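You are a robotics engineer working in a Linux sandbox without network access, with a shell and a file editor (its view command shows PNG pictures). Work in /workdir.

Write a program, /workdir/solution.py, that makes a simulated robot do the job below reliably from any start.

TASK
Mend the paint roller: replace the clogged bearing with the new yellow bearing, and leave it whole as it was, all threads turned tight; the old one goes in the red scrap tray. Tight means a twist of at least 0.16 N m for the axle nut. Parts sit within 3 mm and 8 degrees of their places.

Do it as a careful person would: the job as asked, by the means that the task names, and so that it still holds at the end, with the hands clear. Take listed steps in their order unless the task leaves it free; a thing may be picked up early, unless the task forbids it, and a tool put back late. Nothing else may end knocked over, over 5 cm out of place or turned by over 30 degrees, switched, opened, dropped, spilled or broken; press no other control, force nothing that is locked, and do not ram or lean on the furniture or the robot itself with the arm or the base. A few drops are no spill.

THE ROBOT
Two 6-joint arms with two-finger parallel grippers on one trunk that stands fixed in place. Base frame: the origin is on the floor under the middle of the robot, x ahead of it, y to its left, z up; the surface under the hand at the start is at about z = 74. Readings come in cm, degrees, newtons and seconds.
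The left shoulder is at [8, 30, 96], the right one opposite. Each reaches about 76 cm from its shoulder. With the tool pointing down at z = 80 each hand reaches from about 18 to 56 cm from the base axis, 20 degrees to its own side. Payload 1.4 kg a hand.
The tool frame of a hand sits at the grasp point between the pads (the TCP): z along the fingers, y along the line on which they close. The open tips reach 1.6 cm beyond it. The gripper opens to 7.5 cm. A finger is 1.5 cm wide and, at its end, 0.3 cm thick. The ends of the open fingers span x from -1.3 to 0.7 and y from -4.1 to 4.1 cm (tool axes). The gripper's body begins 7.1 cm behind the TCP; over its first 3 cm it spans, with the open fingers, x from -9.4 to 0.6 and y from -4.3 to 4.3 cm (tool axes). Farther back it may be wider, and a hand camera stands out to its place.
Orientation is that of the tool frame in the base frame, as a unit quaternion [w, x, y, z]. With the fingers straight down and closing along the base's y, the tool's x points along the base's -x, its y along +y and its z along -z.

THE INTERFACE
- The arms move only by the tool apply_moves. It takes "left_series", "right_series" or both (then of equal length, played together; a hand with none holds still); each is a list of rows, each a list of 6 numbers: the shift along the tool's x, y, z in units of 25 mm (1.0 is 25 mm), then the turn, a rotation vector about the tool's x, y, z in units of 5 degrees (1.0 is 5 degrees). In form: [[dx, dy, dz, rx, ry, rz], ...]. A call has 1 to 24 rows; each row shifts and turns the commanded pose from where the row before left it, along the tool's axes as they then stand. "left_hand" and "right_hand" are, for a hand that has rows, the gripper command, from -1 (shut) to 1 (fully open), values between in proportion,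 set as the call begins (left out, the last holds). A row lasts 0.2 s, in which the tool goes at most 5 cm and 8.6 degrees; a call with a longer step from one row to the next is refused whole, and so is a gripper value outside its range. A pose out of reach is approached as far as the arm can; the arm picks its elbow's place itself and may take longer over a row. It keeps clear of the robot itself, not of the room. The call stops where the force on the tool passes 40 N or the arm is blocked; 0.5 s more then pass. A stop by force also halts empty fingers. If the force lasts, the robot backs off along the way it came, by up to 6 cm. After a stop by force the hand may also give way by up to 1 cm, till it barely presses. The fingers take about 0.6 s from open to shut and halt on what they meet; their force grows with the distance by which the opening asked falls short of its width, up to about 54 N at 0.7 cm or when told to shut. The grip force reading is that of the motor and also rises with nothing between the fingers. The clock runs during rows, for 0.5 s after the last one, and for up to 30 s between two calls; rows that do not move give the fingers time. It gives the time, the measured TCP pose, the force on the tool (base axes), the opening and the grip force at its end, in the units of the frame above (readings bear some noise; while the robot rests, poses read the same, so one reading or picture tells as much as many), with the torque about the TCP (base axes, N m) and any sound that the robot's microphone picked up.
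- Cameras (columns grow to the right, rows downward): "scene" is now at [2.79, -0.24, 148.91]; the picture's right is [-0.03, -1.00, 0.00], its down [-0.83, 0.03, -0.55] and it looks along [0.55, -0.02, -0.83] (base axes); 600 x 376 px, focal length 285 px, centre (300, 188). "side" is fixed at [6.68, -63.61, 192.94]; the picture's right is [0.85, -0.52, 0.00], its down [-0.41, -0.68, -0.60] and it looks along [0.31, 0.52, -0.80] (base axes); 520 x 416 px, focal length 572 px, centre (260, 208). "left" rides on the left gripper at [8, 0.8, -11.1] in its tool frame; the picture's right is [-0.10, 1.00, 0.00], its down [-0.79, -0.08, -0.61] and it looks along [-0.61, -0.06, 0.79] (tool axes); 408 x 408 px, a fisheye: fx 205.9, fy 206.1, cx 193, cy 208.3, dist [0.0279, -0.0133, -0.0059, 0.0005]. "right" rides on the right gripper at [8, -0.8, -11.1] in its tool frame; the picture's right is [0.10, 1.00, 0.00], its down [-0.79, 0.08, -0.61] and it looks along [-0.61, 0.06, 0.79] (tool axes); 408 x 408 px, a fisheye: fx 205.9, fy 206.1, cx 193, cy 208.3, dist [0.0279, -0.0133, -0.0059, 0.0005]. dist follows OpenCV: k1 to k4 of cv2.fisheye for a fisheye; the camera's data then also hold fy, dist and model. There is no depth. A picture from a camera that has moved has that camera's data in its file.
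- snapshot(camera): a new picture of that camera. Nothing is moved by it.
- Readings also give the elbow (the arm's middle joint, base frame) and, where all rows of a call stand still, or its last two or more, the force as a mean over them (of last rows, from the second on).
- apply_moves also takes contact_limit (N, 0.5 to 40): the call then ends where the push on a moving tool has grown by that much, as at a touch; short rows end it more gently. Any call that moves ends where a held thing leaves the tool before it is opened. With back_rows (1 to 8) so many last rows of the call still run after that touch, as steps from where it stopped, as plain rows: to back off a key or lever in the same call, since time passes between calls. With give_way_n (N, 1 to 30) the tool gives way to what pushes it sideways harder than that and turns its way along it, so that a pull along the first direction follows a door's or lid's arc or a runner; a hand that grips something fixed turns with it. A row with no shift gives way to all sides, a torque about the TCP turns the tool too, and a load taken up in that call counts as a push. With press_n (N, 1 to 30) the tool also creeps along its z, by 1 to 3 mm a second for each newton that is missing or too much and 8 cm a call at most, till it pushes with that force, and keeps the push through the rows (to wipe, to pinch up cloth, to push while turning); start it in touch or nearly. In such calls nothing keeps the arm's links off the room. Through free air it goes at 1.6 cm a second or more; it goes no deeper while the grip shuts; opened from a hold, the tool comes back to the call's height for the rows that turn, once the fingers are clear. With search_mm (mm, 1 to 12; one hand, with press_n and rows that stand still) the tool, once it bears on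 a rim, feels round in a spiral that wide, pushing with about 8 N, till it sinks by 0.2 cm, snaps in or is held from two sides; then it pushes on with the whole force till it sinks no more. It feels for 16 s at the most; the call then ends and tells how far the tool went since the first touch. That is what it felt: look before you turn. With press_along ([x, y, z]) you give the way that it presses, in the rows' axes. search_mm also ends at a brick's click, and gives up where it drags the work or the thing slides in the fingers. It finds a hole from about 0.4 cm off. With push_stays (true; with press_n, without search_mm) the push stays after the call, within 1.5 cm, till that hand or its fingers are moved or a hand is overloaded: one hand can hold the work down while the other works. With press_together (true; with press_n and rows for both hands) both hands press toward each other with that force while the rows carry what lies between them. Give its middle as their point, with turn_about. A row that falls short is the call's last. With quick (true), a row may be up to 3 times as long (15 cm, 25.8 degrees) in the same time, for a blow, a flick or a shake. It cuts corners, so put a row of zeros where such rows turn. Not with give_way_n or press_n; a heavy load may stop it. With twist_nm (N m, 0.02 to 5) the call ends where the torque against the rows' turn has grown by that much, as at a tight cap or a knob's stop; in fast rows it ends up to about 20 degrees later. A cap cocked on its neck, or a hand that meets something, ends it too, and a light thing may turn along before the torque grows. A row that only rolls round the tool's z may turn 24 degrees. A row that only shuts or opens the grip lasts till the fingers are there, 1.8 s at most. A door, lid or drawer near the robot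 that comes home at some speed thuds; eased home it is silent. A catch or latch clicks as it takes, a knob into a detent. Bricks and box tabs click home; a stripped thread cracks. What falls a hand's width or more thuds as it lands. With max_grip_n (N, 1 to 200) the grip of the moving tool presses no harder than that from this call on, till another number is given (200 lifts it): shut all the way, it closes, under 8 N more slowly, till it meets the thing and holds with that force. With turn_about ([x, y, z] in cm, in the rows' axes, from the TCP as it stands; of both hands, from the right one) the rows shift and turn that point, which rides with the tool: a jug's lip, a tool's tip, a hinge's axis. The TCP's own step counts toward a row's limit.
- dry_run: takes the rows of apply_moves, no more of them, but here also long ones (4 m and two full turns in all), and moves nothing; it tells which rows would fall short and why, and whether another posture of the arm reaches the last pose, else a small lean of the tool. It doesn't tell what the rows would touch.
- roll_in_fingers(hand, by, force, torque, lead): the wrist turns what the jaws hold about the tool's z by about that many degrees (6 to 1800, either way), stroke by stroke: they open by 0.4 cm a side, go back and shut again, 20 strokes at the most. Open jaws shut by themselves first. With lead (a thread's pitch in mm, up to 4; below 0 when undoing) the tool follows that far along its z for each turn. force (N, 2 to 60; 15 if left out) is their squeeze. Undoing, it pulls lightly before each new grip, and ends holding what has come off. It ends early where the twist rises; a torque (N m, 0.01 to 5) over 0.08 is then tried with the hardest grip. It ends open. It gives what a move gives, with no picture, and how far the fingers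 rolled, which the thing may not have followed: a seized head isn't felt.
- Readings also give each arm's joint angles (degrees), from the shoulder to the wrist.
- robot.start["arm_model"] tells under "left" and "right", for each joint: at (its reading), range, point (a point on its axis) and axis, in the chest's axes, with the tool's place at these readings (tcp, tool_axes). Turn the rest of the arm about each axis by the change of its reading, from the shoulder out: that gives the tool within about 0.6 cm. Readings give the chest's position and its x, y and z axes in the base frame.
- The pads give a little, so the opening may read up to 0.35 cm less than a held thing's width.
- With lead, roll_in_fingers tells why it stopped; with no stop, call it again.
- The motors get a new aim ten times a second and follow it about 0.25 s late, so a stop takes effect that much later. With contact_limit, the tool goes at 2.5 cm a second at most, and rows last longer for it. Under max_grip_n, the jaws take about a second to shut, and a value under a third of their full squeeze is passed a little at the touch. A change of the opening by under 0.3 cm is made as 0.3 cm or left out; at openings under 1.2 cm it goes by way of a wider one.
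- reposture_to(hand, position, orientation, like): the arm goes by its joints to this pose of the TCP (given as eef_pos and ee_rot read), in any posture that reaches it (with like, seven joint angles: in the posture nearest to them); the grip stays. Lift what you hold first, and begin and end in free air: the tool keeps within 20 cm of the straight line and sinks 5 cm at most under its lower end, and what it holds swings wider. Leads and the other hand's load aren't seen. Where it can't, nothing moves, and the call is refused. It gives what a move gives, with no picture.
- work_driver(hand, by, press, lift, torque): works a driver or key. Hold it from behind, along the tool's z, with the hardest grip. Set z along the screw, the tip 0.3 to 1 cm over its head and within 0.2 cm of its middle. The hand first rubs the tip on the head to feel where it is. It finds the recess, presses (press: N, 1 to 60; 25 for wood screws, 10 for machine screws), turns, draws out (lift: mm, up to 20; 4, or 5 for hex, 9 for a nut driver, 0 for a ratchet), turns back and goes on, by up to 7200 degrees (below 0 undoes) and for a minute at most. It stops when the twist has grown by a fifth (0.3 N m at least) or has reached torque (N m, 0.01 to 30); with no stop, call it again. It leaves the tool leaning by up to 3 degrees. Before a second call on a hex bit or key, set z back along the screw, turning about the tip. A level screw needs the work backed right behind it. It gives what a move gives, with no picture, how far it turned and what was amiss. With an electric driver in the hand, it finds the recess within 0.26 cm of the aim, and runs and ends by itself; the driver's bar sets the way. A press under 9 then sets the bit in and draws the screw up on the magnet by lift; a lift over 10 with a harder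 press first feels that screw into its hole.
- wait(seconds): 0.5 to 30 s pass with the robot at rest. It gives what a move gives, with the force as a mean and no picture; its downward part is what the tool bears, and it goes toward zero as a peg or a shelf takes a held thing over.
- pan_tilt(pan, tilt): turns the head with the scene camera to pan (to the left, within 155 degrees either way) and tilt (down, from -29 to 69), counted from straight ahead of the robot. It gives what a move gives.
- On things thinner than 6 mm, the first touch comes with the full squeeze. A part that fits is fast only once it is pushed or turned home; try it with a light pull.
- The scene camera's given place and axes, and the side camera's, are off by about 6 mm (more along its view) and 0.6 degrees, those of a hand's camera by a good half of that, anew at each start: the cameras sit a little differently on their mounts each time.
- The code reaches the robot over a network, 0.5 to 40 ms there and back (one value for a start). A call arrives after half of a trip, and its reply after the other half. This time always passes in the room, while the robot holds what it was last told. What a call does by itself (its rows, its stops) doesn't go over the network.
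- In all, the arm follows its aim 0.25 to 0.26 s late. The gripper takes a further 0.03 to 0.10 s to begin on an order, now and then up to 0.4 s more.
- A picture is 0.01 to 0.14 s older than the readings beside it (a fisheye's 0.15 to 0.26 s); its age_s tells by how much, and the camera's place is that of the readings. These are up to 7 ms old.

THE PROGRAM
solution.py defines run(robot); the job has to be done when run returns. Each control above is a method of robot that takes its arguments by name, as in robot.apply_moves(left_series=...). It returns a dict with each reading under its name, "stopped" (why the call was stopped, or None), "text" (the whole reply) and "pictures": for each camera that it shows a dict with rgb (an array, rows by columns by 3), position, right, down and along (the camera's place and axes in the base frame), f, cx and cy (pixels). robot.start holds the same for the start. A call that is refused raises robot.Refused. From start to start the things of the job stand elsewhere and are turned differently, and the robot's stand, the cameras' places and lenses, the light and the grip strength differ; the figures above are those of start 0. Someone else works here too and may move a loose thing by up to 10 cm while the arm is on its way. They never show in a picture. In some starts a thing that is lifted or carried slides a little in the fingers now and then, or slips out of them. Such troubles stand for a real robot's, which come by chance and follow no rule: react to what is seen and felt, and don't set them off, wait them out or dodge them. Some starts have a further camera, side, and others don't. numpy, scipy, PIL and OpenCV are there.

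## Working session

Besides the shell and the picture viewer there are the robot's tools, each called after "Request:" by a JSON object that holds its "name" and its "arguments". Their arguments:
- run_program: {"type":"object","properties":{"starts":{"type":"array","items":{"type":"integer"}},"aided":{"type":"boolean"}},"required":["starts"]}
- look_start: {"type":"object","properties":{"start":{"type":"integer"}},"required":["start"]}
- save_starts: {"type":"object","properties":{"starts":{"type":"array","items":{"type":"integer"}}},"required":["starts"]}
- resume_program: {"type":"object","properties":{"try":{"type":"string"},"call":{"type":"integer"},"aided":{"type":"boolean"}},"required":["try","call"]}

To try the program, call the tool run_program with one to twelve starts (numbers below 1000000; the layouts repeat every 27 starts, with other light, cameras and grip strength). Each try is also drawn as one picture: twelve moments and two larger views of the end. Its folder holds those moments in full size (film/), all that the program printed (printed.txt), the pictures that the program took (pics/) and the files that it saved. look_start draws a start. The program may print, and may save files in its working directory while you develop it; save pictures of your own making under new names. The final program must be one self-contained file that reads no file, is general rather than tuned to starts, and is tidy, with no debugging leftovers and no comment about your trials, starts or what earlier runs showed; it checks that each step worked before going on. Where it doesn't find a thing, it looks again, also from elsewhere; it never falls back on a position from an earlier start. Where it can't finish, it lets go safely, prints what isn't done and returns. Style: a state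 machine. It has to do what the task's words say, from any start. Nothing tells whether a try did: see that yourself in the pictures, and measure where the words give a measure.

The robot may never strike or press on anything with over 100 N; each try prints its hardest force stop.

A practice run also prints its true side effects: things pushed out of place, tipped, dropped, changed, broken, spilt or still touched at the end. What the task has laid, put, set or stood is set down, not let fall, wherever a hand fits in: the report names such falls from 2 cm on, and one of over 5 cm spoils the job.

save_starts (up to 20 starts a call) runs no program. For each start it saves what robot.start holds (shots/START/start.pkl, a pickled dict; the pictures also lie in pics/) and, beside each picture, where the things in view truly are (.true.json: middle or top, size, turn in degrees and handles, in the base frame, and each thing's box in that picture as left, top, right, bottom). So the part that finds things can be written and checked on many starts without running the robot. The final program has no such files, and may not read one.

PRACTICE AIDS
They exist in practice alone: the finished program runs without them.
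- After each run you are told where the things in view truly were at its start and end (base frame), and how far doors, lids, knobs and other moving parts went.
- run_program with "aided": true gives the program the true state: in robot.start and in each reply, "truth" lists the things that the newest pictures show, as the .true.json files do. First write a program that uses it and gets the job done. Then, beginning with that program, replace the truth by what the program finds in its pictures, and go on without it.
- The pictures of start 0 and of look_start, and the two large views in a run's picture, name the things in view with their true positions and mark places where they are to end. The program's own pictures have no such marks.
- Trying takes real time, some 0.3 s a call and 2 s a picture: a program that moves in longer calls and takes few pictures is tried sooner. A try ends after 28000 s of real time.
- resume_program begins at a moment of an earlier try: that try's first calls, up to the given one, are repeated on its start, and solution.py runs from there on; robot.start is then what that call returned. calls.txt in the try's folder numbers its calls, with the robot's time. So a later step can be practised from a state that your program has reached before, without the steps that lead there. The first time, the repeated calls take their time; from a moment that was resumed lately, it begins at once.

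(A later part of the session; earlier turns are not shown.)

```bash
cd /workdir && cat src/f_job.py
```

```text
# ---------------------------------------------------------------- the job

THREAD = 0.87                    # how far the nut rises till it is off
STROKE = 150.0                   # the wrist's turn, in degrees, between two grips of the nut
RISE = 0.15 * STROKE / 360       # the nut's way in a stroke
TIGHT, TIGHT_ENOUGH = 0.34, 0.28       # twists as they are read, with up to 0.1 N m of the wrist's own friction
CENTRED = 0.17                   # how far from the axle the sleeve may be seen
MOST_TROUBLES = 12


class Job:
    """The state machine: each state is a method that returns the next one."""

    def __init__(self, robot):
        self.link, self.bench = Link(robot), Bench()
        self.hands = [Hand(self.link, side, self.bench) for side in ("left", "right")]
        self.hand = None                   # the one that works on the roller
        self.threaded, self.tight, self.twist, self.rounds = True, False, 0.0, 0
        self.misplaced = None              # a part on the axle that has to be put on anew
        self.reserved = {}
        self.entry = None                  # where, from the plate's middle, parts have been found to go on the axle

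    def run(self):
        state, troubles = self.survey, 0
        while state:
            try:
                state = state()
            except (Trouble, np.linalg.LinAlgError) as trouble:
                print(f"Trouble: {trouble}.")
                troubles += getattr(trouble, "weight", 1)
                state = self.recover if troubles <= MOST_TROUBLES else self.give_up

    def choose(self):
        """Picks the next step by what is on the axle."""
        bench = self.bench
        if bench.stack != bench.mended[:len(bench.stack)] or self.misplaced in bench.stack:
            return self.unscrew if bench.stack[-1] is bench.nut else self.take_off
        if bench.stack != bench.mended:
            return self.put_on
        if not self.tight:
            return self.screw_on
        return self.finish if bench.in_tray else self.scrap

    # -- finding things

    def survey(self):
        for hand in self.hands:
            hand.stand_by()
        for pan, tilt in ((0, 55), (-30, 58), (30, 58), (-60, 58), (60, 58), (0, 40)):
            self.link.call("pan_tilt", pan=pan, tilt=tilt)
            self.link.call("wait", seconds=0.5)
            view = self.link.view("scene")
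            board = find_board(view, lambda pose: sum((hand.body(pose) for hand in self.hands), []))
            if board:
                break
        else:
            raise Trouble("the work board is nowhere in sight")
        for hand in self.hands:
            hand.board = board
        view.pose = board.inv @ view.pose
        add_tints(view, [solid for hand in self.hands for solid in hand.body(board)], [])
        self.bench.tray = find_tray(view, [])
        self.hand = max(self.hands, key=lambda hand: hand.plan_grasp(self.bench.nut)[1])
        self.use(self.hand)
        return self.search

    def use(self, hand):
        """Gets the other hand out of the way, and this one ready."""
        for other in self.hands:
            if other is not hand:
                other.park()
        hand.state[hand.PLATE] = self.hand.state[hand.PLATE]
        if not hand.calibrated:
            hand.calibrate(np.zeros(3) if hand is self.hand else np.array([4.0, -44.0, 0.0]))
        return hand

    def lookouts(self):
        """Views of the board, one after another, from more and more places."""
        for roll in (0, 60, -60):
            for y in (-14, -28, 0, 14):
                yield self.hand, self.use(self.hand).overlook(np.array([4.0, y, 0.0]), roll)
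        for hand in self.hands:
            if hand is not self.hand:
                for y in (-28, -42):
                    yield hand, self.use(hand).overlook(np.array([4.0, y, 0.0]))

    def search(self):
        """Finds the parts whose places are not known."""
        lost = [part for part in self.bench.parts if part.pose is None]
        for hand, view in self.lookouts() if lost else ():
            for part in lost:
                part.pose = part.pose or hand.spot(part, view)
            if all(part.pose for part in lost):
                break
        self.use(self.hand)
        for part in lost:
            if part.pose is None:
                raise Lost(f"the {part.name} is nowhere in sight")
        return self.choose if self.reserved else self.reserve

    def seen_on_axle(self, part):
        """Looks from above, from up to three sides, whether a part is the top one on the axle."""
        hand, bench = self.use(self.hand), self.bench
        heights = [part.pose.p[2] if part.pose else part.seat + THREAD * (part is bench.nut)]
        for roll in (0, 50, -50):
            view, sights = hand.overlook(np.zeros(3), roll), []
            for height in (part.seat, HUB_TOP) if part is bench.sleeve else heights:
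                part.pose = upright(*hand.plate.p[:2], height)
                sights.append((hand.measure(part, view, 0.13), part.pose))
            agreement, part.pose = max(sights, key=lambda sight: sight[0])
            if agreement:
                if part is bench.sleeve and part.pose.p[2] > part.seat:
                    self.misplaced = part
                return True
        part.pose = None
        return False

    def inspect(self):
        """Checks what is known against fresh views: a part may have been moved, or have fallen on the axle."""
        bench, stack = self.bench, self.bench.stack
        self.use(self.hand).doubt_plate()
        self.hand.overlook(np.zeros(3))
        for part in stack:
            part.pose = upright(*self.hand.plate.p[:2], part.pose.p[2])
        for part in bench.parts:
            if part.pose is None and len(stack) < 4 and part.seat == bench.mended[len(stack)].seat and self.seen_on_axle(part):
                stack.append(part)
                self.threaded = part is bench.nut
        while stack and not self.seen_on_axle(stack[-1]):
            stack.pop()
            self.tight = False
        for y in (12.0, -14.0):
            loose = [part for part in bench.parts if part.pose and part not in stack and part.pose.p[1] * y > 0
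                     and not (part is bench.clogged and bench.in_tray)]
            view = loose and self.hand.overlook(np.array([4.0, y, 0.0]))
            for part in loose:
                if not self.hand.measure(part, view):
                    part.pose = None
        return self.search

    # -- when something has gone wrong

    def empty(self, hand):
        """Sets down what a hand holds, or notes that it is gone, and lifts the hand clear."""
        bench, part = self.bench, hand.held
        if part and hand.grips(part):
            if hand.from_axle(hand.pose @ hand.grip) < 2:
                self.lift_clear(hand)
            return self.put_aside(hand, near=hand.pose.p)
        if part:
            part.pose = hand.held = None
            bench.stack = [other for other in bench.stack if other is not part]
        if hand.opening == 0:
            hand.release(max(hand.width + 1.0, part.opening if part else 0))
        below = ABOVE_AXLE + 2 - hand.pose.p[2]
        if hand.calibrated and below > 0:
            with suppress(Trouble):
                hand.move(hand.pose.shifted((below if hand.from_axle(hand.pose) < 3.5 else 3) * UP), speed=0.8)

    def recover(self):
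        if self.hand is None or not self.hand.calibrated:
            return self.survey
        if self.threaded and self.hand.held is self.bench.nut:
            self.hand.held = None
        for hand in self.hands:
            self.empty(hand)
        return self.inspect

    def give_up(self):
        bench = self.bench
        for hand in self.hands if self.hand else ():
            for step in (self.empty, Hand.lower_and_open, Hand.park):
                with suppress(Trouble, np.linalg.LinAlgError):
                    step(hand)
        undone = [f"the {part.name} is not on the axle" for part in bench.mended if part not in bench.stack]
        undone += ["the nut is not tightened"] * (not self.tight) + ["the clogged bearing is not in the tray"] * (not bench.in_tray)
        print("Not done:", "; ".join(undone) or "the hands are not parked")

    # -- loose parts

    def room_at(self, spots, part):
        """The share that spots have of the room that a part needs; the hand needs much of it beside tall things."""
        bench = self.bench
        things = [(self.hand.plate((x, 0, 0)), 2.0, 4.0 if x and part.wall else 9.0) for x in range(0, 20, 3)]
        things += [(bench.tray.p, 8.0, 3.5)] if bench.tray else []
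        for other in bench.parts:
            place = self.reserved.get(other) if other in bench.stack else other.pose and other.pose.p
            if other is not part and place is not None:
                together = {part, other} in ({bench.sleeve, bench.new}, {bench.sleeve, bench.clogged})
                things.append((place, other.radius, 9.0 if together else 3.5))
        return np.min([(np.linalg.norm((spots - place)[:, :2], axis=1) - radius - part.radius) / gap
                       for place, radius, gap in things], axis=0)

    def spots_for(self, hand, part, grip, receiver, lean, near=None):
        """The places that a hand, and then a receiver with that lean, can reach; the best, or best near a point, first.

        Pale parts stay on the board, as they are hard to see on the table.
        """
        spots = level_grid((BOARD[0] + 3, 15, -44, PLATE[2] - 3.9), 1.0).reshape(-1, 3)
        spots = spots[spots[:, 0] > BOARD[0] + 1 + part.pieces[0][0]]
        if part.colour in (golden, black):
            spots = np.vstack([spots, level_grid(BARE_TABLE, 1.0, TABLE_TOP).reshape(-1, 3)])
        spare = hand.span(grip) - hand.distance(spots)
        spots, spare = spots[spare > 0], spare[spare > 0]
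        later = receiver.span(part.grip(lean)) - receiver.distance(spots)
        if receiver is hand:
            cost = np.linalg.norm(spots, axis=1) / 80 + 1.0 * (later < 0)
        else:
            cost = np.maximum(hand.distance(spots), receiver.distance(spots)) / 80 + 0.25 * (later < 0)
        if near is not None:
            cost += np.linalg.norm((spots - near)[:, :2], axis=1) / 10
        strain = np.clip(1 - np.minimum(spare, abs(later)) / 3, 0, 1)          # a stretched arm is less exact
        room = self.room_at(spots, part)
        return spots[np.argsort(cost + 0.25 * strain - np.minimum(room, 1.0) + 9 * (room < 0.25))]

    def receiver_of(self, part):
        """The hand that will pick a part up again, and its lean."""
        return (self.scrapper(), 30) if part is self.bench.clogged else (self.hand, part.lean)

    def reserve(self):
        """Shares out the room on the board among the parts that will come off."""
        for part in self.bench.stack * 4:
            for spot in self.spots_for(self.hand, part, part.grip(), *self.receiver_of(part))[:1]:
                self.reserved[part] = spot
        return self.choose

    def put_aside(self, hand, *receiver_and_lean, near=None):
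        """Sets the held part down on the best place that the hand, and then its receiver, get well at."""
        part = hand.held
        receiver, lean = receiver_and_lean or self.receiver_of(part)
        spots = self.spots_for(hand, part, hand.grip, receiver, lean, near)
        spots = spots[self.room_at(spots, part) > 0.15][:80]
        for least, for_receiver in ((0.4, True), (0.05, True), (0.05, False)):
            for spot in spots:
                if hand.plan_release(part, spot, hand.grip)[1] > least:
                    if not for_receiver or receiver.plan_release(part, spot, part.grip(lean))[1] > least:
                        return hand.set_down(spot)
        raise Trouble(f"there is no free place for the {part.name}")

    def fetch(self, part, hand, leans):
        """Picks up a loose part; if that hand does not get well at it, it is first moved nearer."""
        for enough in (0.3, 0.15, 0.0):
            lean, score = hand.best_lean(part, leans)
            farther = (30, 40) if part.wall else (10, 25, 40)
            options = [(*h.best_lean(part, (part.lean, *farther)), h) for h in (hand, *self.hands) if score < enough]
            other_lean, other_score, helper = max(options or [(lean, score, hand)], key=lambda option: min(option[1], 0.3))
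            if score >= max(min(enough, other_score - 0.05), 0):
                return self.use(hand).pick_up(part, lean)
            self.use(helper).pick_up(part, other_lean)
            self.put_aside(helper, hand, leans[-1])
        raise Trouble(f"the {part.name} cannot be brought within reach")

    # -- the nut

    def at_nut(self, angle, rise=0.0):
        """The tool's pose on the nut, at an angle from the middle of the wrist's range."""
        nut = self.bench.nut
        return upright(*nut.pose.p + rise * UP, self.hand.outward(nut.pose.p) + angle) @ nut.grip().inv

    def turn_wrist(self, to, rise=(0.0, 0.0), step=7.5, **options):
        """Turns the hand about the nut to an angle, in rows of `step` degrees, going from one height to another."""
        hand = self.hand
        now = wrapped(heading_of(hand.tool_at(hand.aim)) - hand.outward(self.bench.nut.pose.p))
        hand.move(*[self.at_nut(*row) for row in np.linspace((now, rise[0]), (to, rise[1]), int(abs(to - now) / step) + 2)],
                  speed=2.7, **options)

    def regrip_nut(self, angle, force=HARD_GRIP):
        hand, nut = self.hand, self.bench.nut
        hand.set_opening(nut.width + 1.3)
        self.turn_wrist(angle, (0.5, 0.5))
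        hand.move(self.at_nut(angle, 0.1), speed=0.2, rest=0)
        hand.settle(self.at_nut(angle), 0.12, 0.1)
        hand.shut(force)
        if not hand.grips(nut):
            raise Trouble("the fingers missed the nut")

    def measure_nut(self):
        """Corrects the nut's place by sight; returns its height over its seat, by its parallax against the end bearing."""
        hand, nut, below = self.hand, self.bench.nut, self.bench.end_bearing
        view, z = hand.look(), nut.pose.p[2]
        if hand.measure(below, view):
            pose, agreement, _ = nut.fit(view, upright(*below.pose.p[:2], z), (0.04, 0.04, 0.4, 0.3, 0.3), [])
            z = pose.p[2] if agreement > 0.6 else z
        nut.pose.p[2] = np.clip((nut.pose.p[2] + z) / 2, nut.seat, nut.seat + THREAD + 0.1)
        hand.measure(nut, view)
        return z - nut.seat

    def nut_is_free(self):
        """A light pull tells whether the nut has left its thread."""
        hand = self.hand
        tool, before = hand.tool_at(hand.aim), hand.pose.p[2]
        hand.move(tool.shifted(0.7 * UP), speed=0.4)
        free = hand.pose.p[2] - before > 0.3
        if not free:
            hand.move(tool)
        return free

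    def unscrew(self):
        hand, nut = self.hand, self.bench.nut
        self.threaded, self.tight = True, False
        hand.approach(nut)
        for count in range(36):
            self.regrip_nut(-STROKE / 2)
            self.turn_wrist(STROKE / 2, (0, RISE))
            nut.pose.p[2] = min(nut.pose.p[2] + RISE, nut.seat + THREAD + 0.04)
            if count % 4 == 3:
                self.measure_nut()
            if nut.pose.p[2] > nut.seat + THREAD - 0.1:
                hand.hold(nut)
                if self.nut_is_free():
                    self.threaded = False
                    return self.set_aside
                hand.held = None
        raise Trouble("the nut does not come off")

    def screw_on(self):
        """Runs the nut down to its seat, stroke by stroke, in a light grip that slips before the twist gets high."""
        hand, nut = self.hand, self.bench.nut
        self.threaded, spare = True, 2
        if hand.held:
            hand.held, nut.pose = None, upright(*nut.pose.p[:2], nut.seat + THREAD - 0.1)
        else:
            hand.approach(nut)
            self.regrip_nut(STROKE / 2, LIGHT_GRIP)
        for count in range(26):
            watch = {"step": 5.0, "twist_nm": 0.25} if nut.pose.p[2] < nut.seat + 0.15 else {}
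            try:
                self.turn_wrist(-STROKE / 2, (-0.1, -0.1 - RISE), **watch)
            except Stopped:
                break
            spare -= nut.pose.p[2] < nut.seat + RISE
            nut.pose.p[2] = max(nut.pose.p[2] - RISE, nut.seat)
            if spare < 0 or (watch and hand.reading("ft_torque")[2] > 0.22):
                break
            if count % 2 == 0:
                self.measure_nut()
            self.regrip_nut(STROKE / 2, LIGHT_GRIP)
        return self.tighten

    def tighten(self):
        """Turns the nut degree by degree till the twist is there; the fingers may roll over its corners on the way."""
        hand, nut, self.twist = self.hand, self.bench.nut, 0.0
        hand.release(nut.width + 1.3)
        hand.move(hand.pose.shifted(0.6 * UP), speed=0.3)
        self.measure_nut()
        self.regrip_nut(20)
        for angle in range(19, -27, -1):
            self.turn_wrist(angle)
            self.twist = max(self.twist, hand.reading("ft_torque")[2])
            if self.twist > TIGHT:
                break
        hand.let_go(nut, nut.pose)
        if self.twist < TIGHT_ENOUGH:
            self.rounds += 1
            if self.rounds % 5 == 0:
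                raise Trouble("the nut does not get tight")
        elif self.measure_nut() > 0.4:
            self.misplaced = nut
            raise Trouble("the nut has jammed above its seat")
        else:
            self.tight = True
            return self.centre_sleeve
        return self.choose

    def centre_sleeve(self):
        """The sleeve has play round the core: where it is seen off the axle, a soft pinch moves it back."""
        hand, sleeve, nut = self.hand, self.bench.sleeve, self.bench.nut
        for _ in range(3):
            view = hand.look()
            if not (hand.measure(nut, view) and hand.measure(sleeve, view)):
                raise Trouble("the sleeve or the nut is not seen on the axle")
            x, y, _ = sleeve.pose.p - nut.pose.p
            if np.hypot(x, y) < CENTRED:
                break
            angle = (np.degrees(np.arctan2(y, x)) - hand.outward(nut.pose.p)) % 180 - 90
            hand.set_opening(7.5)
            self.turn_wrist(angle, (2.5, 2.5))
            hand.move(self.at_nut(angle, -3.5), speed=0.6)
            hand.settle(self.at_nut(angle, -3.6), 0.06, 0.3)
            hand.shut(SOFT_GRIP)
            hand.release(7.5)
            hand.move(self.at_nut(angle, 2.5), speed=0.8)
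        return self.choose

    # -- taking the roller apart

    def take_off(self):
        part = self.bench.stack[-1]
        self.hand.take(part, higher=0.1 if part is self.bench.end_bearing else 0.0)
        return self.set_aside

    def lift_clear(self, hand):
        """Lifts the held part along the axle till it is seen above it."""
        part, heading = hand.held, heading_of(hand.pose)
        if part.wall and (hand.pose @ hand.grip).p[2] < HUB_TOP:
            hand.carry(upright(*hand.plate.p[:2], HUB_TOP + 2, heading), 0.4)
            hand.held_pose()
        for _ in range(3):
            hand.carry(upright(*hand.plate.p[:2], ABOVE_AXLE, heading), 0.5)
            if hand.held_pose().p[2] > AXLE_TOP + 0.5:
                self.bench.stack = [other for other in self.bench.stack if other is not part]
                self.misplaced = None if part is self.misplaced else self.misplaced
                return hand.ease()
        raise Trouble(f"the {part.name} does not come off the axle")

    def set_aside(self):
        self.lift_clear(self.hand)
        self.put_aside(self.hand)
        return self.choose

    # -- putting it together

    def slip_over(self, place, edge, heading):
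        """Lowers the held part past an edge at that height; where it catches, it lifts and tries beside. Returns where."""
        hand = self.hand
        through = edge - (0.22 if hand.held is self.bench.nut else 0.4)
        for count in range(28):
            spot = place + 0.07 * np.sqrt(count) * np.array([np.cos(2.4 * count), np.sin(2.4 * count)])
            if hand.tap(upright(*spot, edge, heading), 1.0 if hand.held.wall else 0.8) < through:
                return spot
        raise Trouble(f"the {hand.held.name} does not go on")

    def put_on(self):
        """Fetches the next part and threads it on the axle; the sleeve also has to go over the bearing's hub."""
        hand, bench = self.hand, self.bench
        part = bench.mended[len(bench.stack)]
        self.fetch(part, hand, (part.lean,))
        heading, score = hand.plan_axle(part, hand.grip)
        if score < 0:
            raise Trouble(f"the {part.name} lies badly in the fingers")
        grip = hand.grip
        hand.travel(upright(*hand.plate.p[:2], ABOVE_AXLE, heading) @ grip.inv)
        hand.shut(LIGHT_GRIP)
        if part is bench.new:              # only at its planned lean does the hand get down beside the axle
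            hand.check_hold(grip)
        else:
            hand.held_pose()
        place = hand.plate.p[:2]
        if part is bench.sleeve:
            place = upright(*place, 0, heading)(-CORE)[:2]
            hand.align(upright(*place, AXLE_TOP + 1.0, heading), 0.3, 2)
            hand.carry(upright(*place, HUB_TOP + 1.2, heading))
            hand.held_pose()
            self.slip_over(place, HUB_TOP, heading)
        else:
            if self.entry is None:
                self.entry = 0.1 * unit((hand.shoulder - hand.plate.p)[:2])
            self.entry = self.slip_over(place + self.entry, AXLE_TOP, heading) - place
        bench.stack.append(part)
        return self.screw_on if part is bench.nut else self.seat

    def seat(self):
        """Lowers the held part to its seat, lets go, and checks that it sits there.

        The core may stick on a hub, short of its seat; the end bearing, which the axle guides, then presses it home.
        """
        hand, bench, part = self.hand, self.bench, self.hand.held
        goal = upright(*hand.plate.p[:2], part.seat, heading_of(hand.pose))
        if part is bench.sleeve:
            goal = goal @ Pose(-CORE / 2)
        above, short = (0.9, 0.3) if part is bench.end_bearing else (0.4, 0.85)
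        for _ in range(3):
            hand.carry(goal.shifted((above + 0.2) * UP), 0.4)
            hand.align(goal.shifted(above * UP), 0.1, 2)
            hand.carry(goal.shifted(-0.35 * UP), 0.2)
            if part is bench.end_bearing and hand.held_pose().p[2] > part.seat + 0.2:
                hand.press(goal)
            if hand.held_pose().p[2] < part.seat + short:
                break
        else:
            self.misplaced = bench.sleeve if part is bench.end_bearing else None
            raise Trouble(f"the {part.name} does not get down to its seat")
        hand.let_go(part, goal)
        if not hand.measure(part, hand.look()):
            raise Trouble(f"the {part.name} is not seen on its seat")
        return self.choose

    # -- the scrap

    def scrapper(self):
        """The hand that is nearer to the tray."""
        tray = self.bench.tray.p if self.bench.tray else np.array([9.0, BOARD[2], 0.0])
        return min(self.hands, key=lambda hand: hand.distance(tray))

    def locate_tray(self, hand):
        bench = self.bench
        point = bench.tray.p if bench.tray else np.array([9.0, BOARD[2] + 8, 0.0])
        for roll, y in ((0, 0), (50, 0), (-50, 0), (0, 12)):
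            tray = find_tray(hand.overlook(point + (0, y, 0), roll), hand.solids(bench.tray))
            if tray:
                bench.tray = tray
                return
        raise Trouble("the scrap tray is nowhere in sight")

    def tray_is_there(self, hand):
        view, ring = hand.look(), self.bench.tray(4 * circle(30) + TRAY_FLOOR * UP)
        ring = ring[view.sees(ring, hand.solids(self.bench.tray))]
        return len(ring) > 0 and view.look_up(red(*view.tints), view.project(ring)).mean() > 0.75

    def lay_in_tray(self, hand):
        bench = self.bench
        self.fetch(bench.clogged, hand, (10, 25, 35))
        for _ in range(3):
            hand.bring_over(bench.tray(TRAY_FLOOR * UP))
            if self.tray_is_there(hand):
                break
            self.locate_tray(hand)
        hand.set_down(bench.tray(TRAY_FLOOR * UP), 0.15)

    def scrap(self):
        bench, hand = self.bench, self.scrapper()
        for _ in range(3):
            self.locate_tray(self.use(hand))
            bench.in_tray = inset(TRAY, bench.tray.inv(bench.clogged.pose.p)) > bench.clogged.radius
            if bench.in_tray:
                return self.choose
            self.lay_in_tray(hand)
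        raise Trouble("the clogged bearing is not seen in the tray")

    def finish(self):
        for hand in self.hands:
            hand.park()
        print(f"Done: the roller is whole with its new bearing, its nut is tight ({self.twist:.2f} N m),",
              "and the clogged bearing is in the tray.")


def run(robot):
    Job(robot).run()
```

Request:
{"name": "resume_program", "arguments": {"try": "056_start430", "call": 336, "aided": true}}

```text
start 430: the program ran to its end; ended at 615 s after 46 calls; force stops 0; side effects: none; picture: runs/062_start430/film.png
truly, at the start (base frame, cm): new yellow bearing middle [45.2, -4.6, 75.7], turned 104.0 degrees; short roller sleeve middle [48.0, 18.0, 83.3], turned -90.0 degrees; black end bearing middle [48.0, 18.0, 88.3], turned -90.0 degrees; axle nut middle [48.0, 18.0, 89.7], turned -90.0 degrees; clogged bearing middle [48.0, 18.0, 78.7], turned -90.0 degrees; roller scrap top [56.0, -33.5, 75.3], turned -90.0 degrees; red scrap tray middle [56.0, -33.5, 76.0], turned -90.0 degrees; clamped roller frame middle [55.7, 18.0, 82.6], turned -90.0 degrees; roller work board middle [57.0, -8.0, 74.4], turned -90.0 degrees; wax pot middle [79.7, 27.0, 77.1], turned -90.0 degrees; green touch-up pot middle [79.7, 19.0, 77.5], turned -90.0 degrees
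truly, at the end (base frame, cm): new yellow bearing middle [48.0, 18.0, 78.7], turned -17.0 degrees; orange roller core middle [50.9, 9.3, 79.9], turned -109.0 degrees; short roller sleeve middle [50.8, 9.2, 79.8], turned -108.0 degrees; black end bearing middle [44.9, 31.4, 74.5], turned -65.0 degrees; axle nut middle [52.6, 31.5, 74.7], turned -67.0 degrees; clogged bearing middle [44.0, 2.9, 75.7], turned 31.0 degrees; roller scrap top [56.0, -33.5, 75.3], turned -90.0 degrees; clamped roller frame middle [55.8, 18.0, 82.6], turned -90.0 degrees; roller work board middle [57.0, -8.0, 74.4], turned -90.0 degrees; green touch-up pot middle [79.7, 19.0, 77.5], turned -90.0 degrees; red scrap tray middle [56.0, -33.5, 76.0], turned -90.0 degrees; wax pot middle [79.7, 27.0, 77.1], turned -90.0 degrees; orange touch-up pot middle [89.7, 19.0, 77.5], turned -90.0 degrees
```

```bash
cd /workdir && cat runs/062_start430/out.txt | cut -c1-260 | head -80; cat runs/062_start430/printed.txt | head; cat runs/062_start430/calls.txt | tail -50 | cut -c1-200
```

```text
[0] put_on
[0]  travel [-0.13  0.47 19.05]
[3]      fit new bearing [ -3.31 -21.97  14.08] tilt 1.7 moved [0.03 0.   0.03] agree 0.97 col 0.94 | err [-0.04  0.24 -0.07] tilt 1 foot 14.1
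[6]      fit new bearing [ -3.7  -16.63  17.9 ] tilt 8.0 moved [-0.02 -0.03  0.  ] agree 1.00 col 0.96 | err [-0.07  0.06 -0.16] tilt 8 foot 17.6
[9]      fit new bearing [ -4.54 -10.77  17.23] tilt 13.4 moved [-0.    0.03  0.02] agree 1.00 col 1.00 | err [-0.08  0.07 -0.14] tilt 14 foot 16.6
[12]      fit new bearing [-5.36 -7.6  17.15] tilt 14.4 moved [ 0.02 -0.01 -0.  ] agree 0.92 col 0.99 | err [ 0.05  0.09 -0.13] tilt 15 foot 16.5
[15]      fit new bearing [-4.7  -5.84 17.56] tilt 11.8 moved [-0.02  0.    0.  ] agree 0.95 col 1.00 | err [ 0.02  0.09 -0.11] tilt 13 foot 17.1
[18]      fit new bearing [-2.32 -3.61 18.27] tilt 6.2 moved [-0.02 -0.03  0.05] agree 1.00 col 1.00 | err [-0.01  0.08 -0.09] tilt 7 foot 18.0
[21]     after shut part [-0.01 -0.34 16.95] lag [-0.3 -0.9  0.4 -0.4 -0.6  0.3] F [6.0, -0.2, 1.6] T [0.03, 0.02, -0.02] w 2.5 15.9
[23]      fit new bearing [-0.02 -0.32 17.04] tilt 0.9 moved [-0.01 -0.01  0.02] agree 0.98 col 1.00 | err [-0.02  0.09 -0.01] tilt 1 foot 17.1
[23]  slip_over [-0.08  0.02] 15.25 94.2206460957397
[24]     after carry part [-0.05 -0.02 15.66] lag [-0.3 -0.   0.4 -0.4  0.4  0.3] F [1.7, -1.4, 0.9] T [-0.02, 0.04, -0.02] w 2.5 15.7
[24]   align [-0.04  0.01 15.55] 0.06 3
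[24]       settle 0 calls [ 0.01  0.03 -0.11] -> [ 0.01  0.03 -0.11] 0.2 deg
[26]      fit new bearing [-0.05  0.03 15.71] tilt 0.4 moved [-0.01 -0.    0.01] agree 1.00 col 1.00 | err [-0.05  0.02 -0.04] tilt 1 foot 15.7
[29]      fit new bearing [-0.1   0.06 14.61] tilt 0.8 moved [ 0.    0.01 -0.  ] agree 1.00 col 1.00 | err [-0.09  0.06 -0.04] tilt 2 foot 14.5
[29]     after tap part [-0.11  0.01 14.63] lag [-0.2  0.9  0.1 -0.   0.4  0.2] F [-2.3, -0.7, 0.6] T [0.03, 0.06, -0.05] w 2.5 15.7
[29]     = tap 14.61
[29]     = slip_over [-0.08  0.02]
[29] seat
[31]     after carry part [ 0.06 -0.01  3.77] lag [-0.3  0.6  0.6 -0.8  0.5  0.1] F [-0.6, 0.0, 2.6] T [-0.08, 0.06, -0.02] w 2.5 16.8
[31]  align [ 0.01 -0.    3.4 ] 0.1 2
[36]       settle 5 calls [-0.05  0.01 -0.37] -> [ 0.01  0.04 -0.13] 0.3 deg
[38]      fit new bearing [-0.04  0.04  3.46] tilt 0.5 moved [-0.   -0.12  0.02] agree 0.88 col 1.00 | err [-0.03  0.04  0.01] tilt 2 foot 3.4
[39]     after carry part [0.   0.05 2.94] lag [-0.2  1.   0.4 -0.8 -0.4 -0.5] F [-2.0, 0.0, 2.1] T [0.06, 0.08, 0.01] w 2.42 15.7
[41]      fit new bearing [ 0.01 -0.    3.01] tilt 0.1 moved [0.01 0.   0.04] agree 0.96 col 0.99 | err [ 0.01  0.   -0.04] tilt 1 foot 3.0
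[41]  let_go new bearing [ 0.01 -0.    3.  ]
[46]      fit new bearing [-0.01  0.01  3.  ] tilt 0.0 moved [-0.02  0.01  0.  ] agree 0.96 col 0.99 | err [-0.01  0.01  0.05] tilt 0 foot 3.0
333 551.9 s apply_moves
334 553.6 s apply_moves
335 554.7 s wait
336 554.7 s snapshot
337 558.1 s apply_moves
338 559.1 s wait
339 559.2 s snapshot
340 562.2 s apply_moves
341 563.2 s wait
342 563.2 s snapshot
343 566.3 s apply_moves
344 567.3 s wait
345 567.3 s snapshot
346 570.4 s apply_moves
347 571.4 s wait
348 571.5 s snapshot
349 574.3 s apply_moves
350 575.3 s wait
351 575.4 s snapshot
352 578.2 s apply_moves
353 579.2 s wait
354 579.2 s snapshot
355 582.1 s apply_moves
356 583.2 s apply_moves
357 584.0 s apply_moves
358 585.0 s wait
359 585.0 s snapshot
360 587.1 s apply_moves
361 588.1 s wait
362 588.1 s snapshot
363 590.2 s apply_moves
364 591.2 s wait
365 591.2 s snapshot
366 596.7 s apply_moves
367 598.2 s apply_moves
368 599.1 s apply_moves
369 600.2 s apply_moves
370 601.1 s apply_moves
371 602.1 s apply_moves
372 603.1 s apply_moves
373 604.1 s wait
374 604.1 s snapshot
375 606.0 s apply_moves
376 607.0 s wait
377 607.0 s snapshot
378 608.0 s apply_moves
379 609.4 s apply_moves
380 613.5 s apply_moves
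381 614.5 s wait
382 614.6 s snapshot
```

View /workdir/runs/062_start430/film.png

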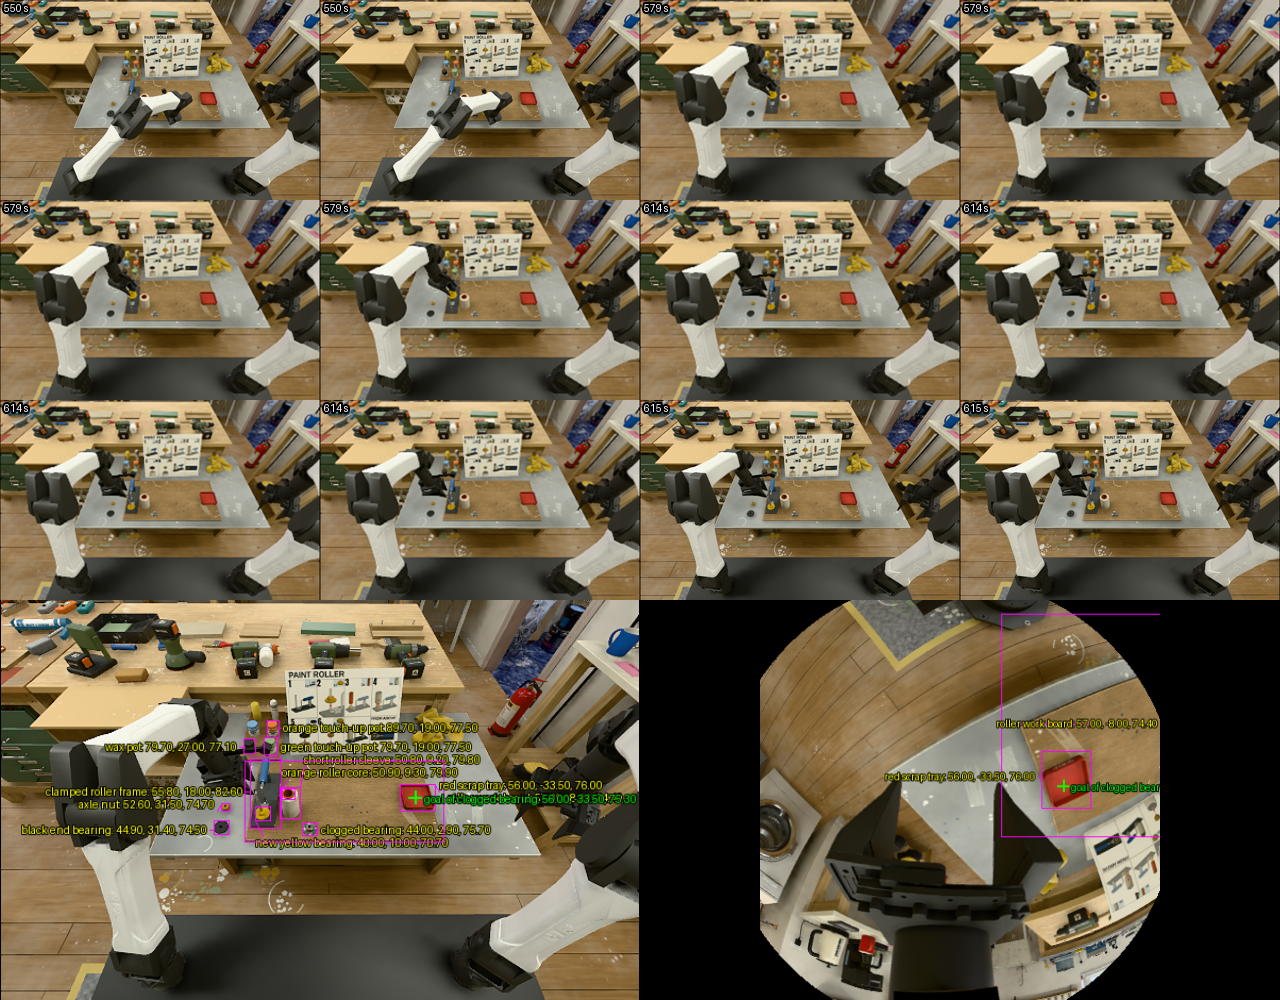

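```bash
cd /workdir && awk -F'[][]' '$2>=325 && $2<=350' runs/056_start430/out.txt | cut -c1-220 | head -40; sed -n 332,350p runs/056_start430/calls.txt; cat dev/rp.py; cat dev/harness.py | head -150
```

```text
[327]       settle 8 calls [ 0.01  0.05 -0.38] -> [-0.01  0.03 -0.12] 0.7 deg
[327]     = approach True
[329]     after shut tcp [ -3.17 -22.54   2.39] lag [-0.1 -0.  -0.1 -0.  -0.  -0.1] F [-1.9, 2.4, 0.1] T [-0.03, -0.05, 0.03] w 2.5 16.3
[331]      fit new bearing [ -2.89 -22.27   0.04] tilt 0.1 moved [-0.07  0.19  0.04] agree 0.78 col 0.94 | err [-0.09  0.13 -0.11] tilt 0 foot 0.1
[333]     after shut part [ -2.86 -22.3    0.05] lag [-0.1 -0.  -0.1  0.  -0.  -0.1] F [-0.4, 0.0, 0.1] T [-0.01, -0.03, -0.02] w 2.52 7.7
[334]     after carry part [ -2.92 -22.42   1.95] lag [ 0.1 -1.5 -0.3  0.4 -0.3  0.1] F [3.1, -2.5, -1.5] T [-0.02, -0.02, -0.06] w 2.52 7.7
[336]      fit new bearing [ -2.88 -22.29   1.92] tilt 1.0 moved [0.05 0.03 0.06] agree 0.90 col 0.95 | err [-0.08  0.2  -0.03] tilt 1 foot 1.9
[336]  travel [-0.13  0.47 19.05]
[339] STOPPED stopped in row 7 (left hand): the held thing left the tool; the commanded pose is now the measured one
[339] SOUND heard: thud
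[340] Trouble: the left arm was stopped: stopped in row 7 (left hand): the held thing left the tool; the commanded pose is now the measured one.
[341]    TRUE clogged bearing [ -4.  -15.1   0.8] tilt 0 foot 0.0 | believed [ -4.   -14.99   0.  ]
[341]    TRUE new bearing [-1.3 -6.5  1.3] tilt 14 foot -0.2 | believed [ -2.88 -22.29   1.92]
[341]    TRUE sleeve [ 2.9 -8.8  4.9] tilt 0 foot 0.0 | believed [ 2.7  -8.75  0.  ]
[341]    TRUE end bearing [-3.1 13.4 -0.4] tilt 0 foot -0.9 | believed [-3.19 13.04 -0.9 ]
[341]    TRUE nut [ 4.6 13.5 -0.2] tilt 0 foot -0.9 | believed [ 4.44 13.11 -0.9 ]
[341] recover
[343] inspect
[343]  park
[343]  travel [-6.47  1.82 21.25]
[346]  park
[346]  travel [-6.47  1.82 21.25]
[349]      fit new bearing [-0.07 -0.03  3.  ] tilt 0.0 moved [-0.03 -0.03 -0.  ] agree 0.14 col 0.00 | err [1.23 6.47 2.55] tilt 14 foot -0.2
[349]  travel [-6.47  1.82 21.25]
332 551.2 s apply_moves
333 551.9 s apply_moves
334 553.6 s apply_moves
335 554.7 s wait
336 554.7 s snapshot
337 560.6 s apply_moves
338 566.0 s apply_moves
339 567.9 s apply_moves
340 568.7 s reposture_to
341 568.7 s snapshot
342 569.6 s apply_moves
343 571.2 s apply_moves
344 576.5 s apply_moves
345 577.6 s wait
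346 577.6 s snapshot
347 578.7 s apply_moves
348 579.7 s wait
349 579.8 s snapshot
350 582.8 s apply_moves
# rp.py: replay(run, upto, setup) runs a run's own program on its logged replies; setup(G) may patch it
import sys,pickle,os
class Done(BaseException): pass
def replay(run,upto,setup):
    d='/workdir/runs/'+run; L=pickle.load(open(d+'/log.pkl','rb')); calls=[x for x in L['log'] if x[0]=='call']
    os.makedirs('/tmp/rp',exist_ok=True); os.chdir('/tmp/rp')
    G={'__name__':'sol'}; exec(open(d+'/solution.py').read(),G)
    class R:
        start=L['start']; n=0
        class Refused(Exception): pass
        def __getattr__(s,name):
            def f(**k):
                if s.n>=min(upto,len(calls)): raise Done
                x=calls[s.n]; assert x[1]==name,(s.n,name,x[1]); s.n+=1; return x[3]
            return f
    r=R()
    if 'truth' in r.start: G['DEV']['B']=G['true_board'](r.start)
    job=G['Job'](r); setup(G,r,job)
    try: job.run()
    except Done: pass
    return G,job

# ---- dev harness
import pickle, time, traceback, builtins, functools
np.set_printoptions(precision=2, suppress=True, linewidth=220)
LOG=[]; DEV={'truth':[],'B':None,'n':0,'depth':0}
_out=open('out.txt','w')
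def print(*a,**k): builtins.print(f"[{DEV['n']}]",*a,**k,file=_out,flush=True)
def pexc(): print(traceback.format_exc())
_call=Link.call
def _logged(self,name,**k):
    r=_call(self,name,**k); DEV['n']+=1; LOG.append(('call',name,k,r))
    if name=='snapshot': DEV['truth']=r.get('truth',[])
    if r.get('stopped'): print('STOPPED',r['stopped'])
    for l in r.get('text','').split('\n'):
        if 'sound' in l.lower() or 'heard' in l.lower(): print('SOUND',l)
    return r
Link.call=_logged
_look=Arm.take_view
def _look2(self,*a,**k):
    v=_look(self,*a,**k)
    parts={p.name:(p.pose.p.copy(),p.pose.R.copy()) for p in self.bench.parts if p.pose is not None}
    LOG.append(('look',self.side,dict(pose=(v.pose.p,v.pose.R),tool=(v.tool.p,v.tool.R),agree=v.agreement,width=self.width,state=self.state.copy(),n=DEV['n'],parts=parts,held=self.held and self.held.name),None))
    if v.agreement<0.6: print('   low board agreement',round(v.agreement,2))
    return v
Arm.take_view=_look2
NAMES={'nut':'axle nut','end bearing':'black end','sleeve':'sleeve','core':'core','clogged bearing':'clogged','new bearing':'new yellow'}
def true_of(part):
    for t in DEV['truth']:
        if NAMES[part.name] in t['name'] and 'centre' in t: return DEV['B'].inv(t['centre']),t['tilt'],t['foot_top_z'][0]-74.9
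_fit=Part.fit
def _fit2(self,view,guess,*a,**k):
    r=_fit(self,view,guess,*a,**k); t=true_of(self) if DEV['B'] else None
    c=r[0]((0,0,self.height/2))
    print('     fit',self.name,r[0].p,'tilt %.1f'%angle_between(r[0].R[:,2],UP),'moved',r[0].p-guess.p,'agree %.2f col %.2f'%r[1:3],*(('| err',c-t[0],'tilt',t[1],'foot %.1f'%t[2]) if t else ()))
    return r
Part.fit=_fit2
def trace(cls,*names):
    for name in names:
        def wrap(f,name=name):
            @functools.wraps(f)
            def g(self,*a,**k):
                print(' '*DEV['depth']+name,*[x.name if isinstance(x,Part) else x.p if isinstance(x,Pose) else x.side if isinstance(x,Arm) else x for x in a])
                DEV['depth']+=1
                try: return f(self,*a,**k)
                finally: DEV['depth']-=1
            return g
        if hasattr(cls,name): setattr(cls,name,wrap(getattr(cls,name)))
def after(cls,*names):
    for name in names:
        def wrap(f,name=name):
            def g(self,*a,**k):
                r=f(self,*a,**k); show(self if isinstance(self,Arm) else self.hand,'    after '+name); return r
            return g
        if hasattr(cls,name): setattr(cls,name,wrap(getattr(cls,name)))
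def true_board(start):
    T={t['name']:t for t in start['truth']}; b=T['roller work board']; R=turn([0,0,b['yaw']+90])
    return Pose(np.r_[b['centre'][:2],74.9]+R@[-9,26,0],R)
def show(a,tag=''):
    p=a.pose@a.grip if a.held else a.pose; print(tag,'part' if a.held else 'tcp',p.p,'lag',(a.command-a.read_joints()).round(1),'F',a.reading('wrist_force'),'T',a.reading('ft_torque'),'w',a.width,a.reading('finger_force'))
def devsave(robot): pickle.dump({'start':robot.start,'log':LOG},open('log.pkl','wb'))
trace(Job,'survey','search','recover','fetch','locate_tray','unscrew','take_off','set_aside','inspect','give_up','seat','put_on','slip_over','screw_on','tighten','centre_sleeve','scrap','finish')
trace(Hand,'press','calibrate','park','approach','set_down','let_go','align','travel')
after(Hand,'shut','carry','tap'); after(Job,'turn_wrist','nut_is_free')
def result(cls,*names):
    for name in names:
        def wrap(f,name=name):
            def g(self,*a,**k):
                r=f(self,*a,**k); print('    =',name,np.round(r,2) if isinstance(r,(float,np.ndarray)) else r); return r
            return g
        setattr(cls,name,wrap(getattr(cls,name)))
result(Hand,'approach','tap'); result(Job,'measure_nut','tray_is_there','seen_on_axle','slip_over')
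_fin=Job.finish
def _fin2(self):
    r=_fin(self)
    if DEV['B']:
        self.link.call('pan_tilt',pan=0,tilt=55); self.link.view('scene'); truth_line(self)
        for t in DEV['truth']:
            if 'frame' in t['name'] or 'core' in t['name'] or 'tray' in t['name']: print('   TRUE',t['name'],DEV['B'].inv(t['centre']))
    return r
Job.finish=_fin2
_settle=Arm.settle
def _settle2(self,pose,*a,**k):
    n=DEV['n']; e0=(self.pose@(a[2] if len(a)>2 else Pose())).step_to(pose); e=_settle(self,pose,*a,**k); print('      settle',DEV['n']-n,'calls',e0[:3],'->',e[:3],'%.1f deg'%np.linalg.norm(e[3:])); return e
Arm.settle=_settle2
_ft=find_tray
def find_tray(*a):
    r=_ft(*a); t=[t for t in DEV['truth'] if t['name']=='red scrap tray']
    print('   tray',r and (r.p,turn_of(r.R)[2].round(1)),t and DEV['B'].inv(t[0]['centre'])); return r
_cal=Hand.calibrate
def _cal2(self,*a):
    _cal(self,*a); print('   state',self.state[:6],'mount',self.given_mounts[0].step_to(self.true_mount))
Hand.calibrate=_cal2
def truth_line(self):
    for p in self.bench.parts:
        t=true_of(p)
        if t: print('   TRUE',p.name,t[0],'tilt',t[1],'foot %.1f'%t[2],'| believed',p.pose and p.pose.p)
_rec=Job.recover
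def _rec2(self):
    if DEV['B']: self.link.view('scene'); truth_line(self)
    return _rec(self)
Job.recover=_rec2
def run(robot):
    try:
        if 'truth' in robot.start: DEV['B']=true_board(robot.start)
        Job(robot).run()
    except Exception: pexc()
    finally: devsave(robot)
```

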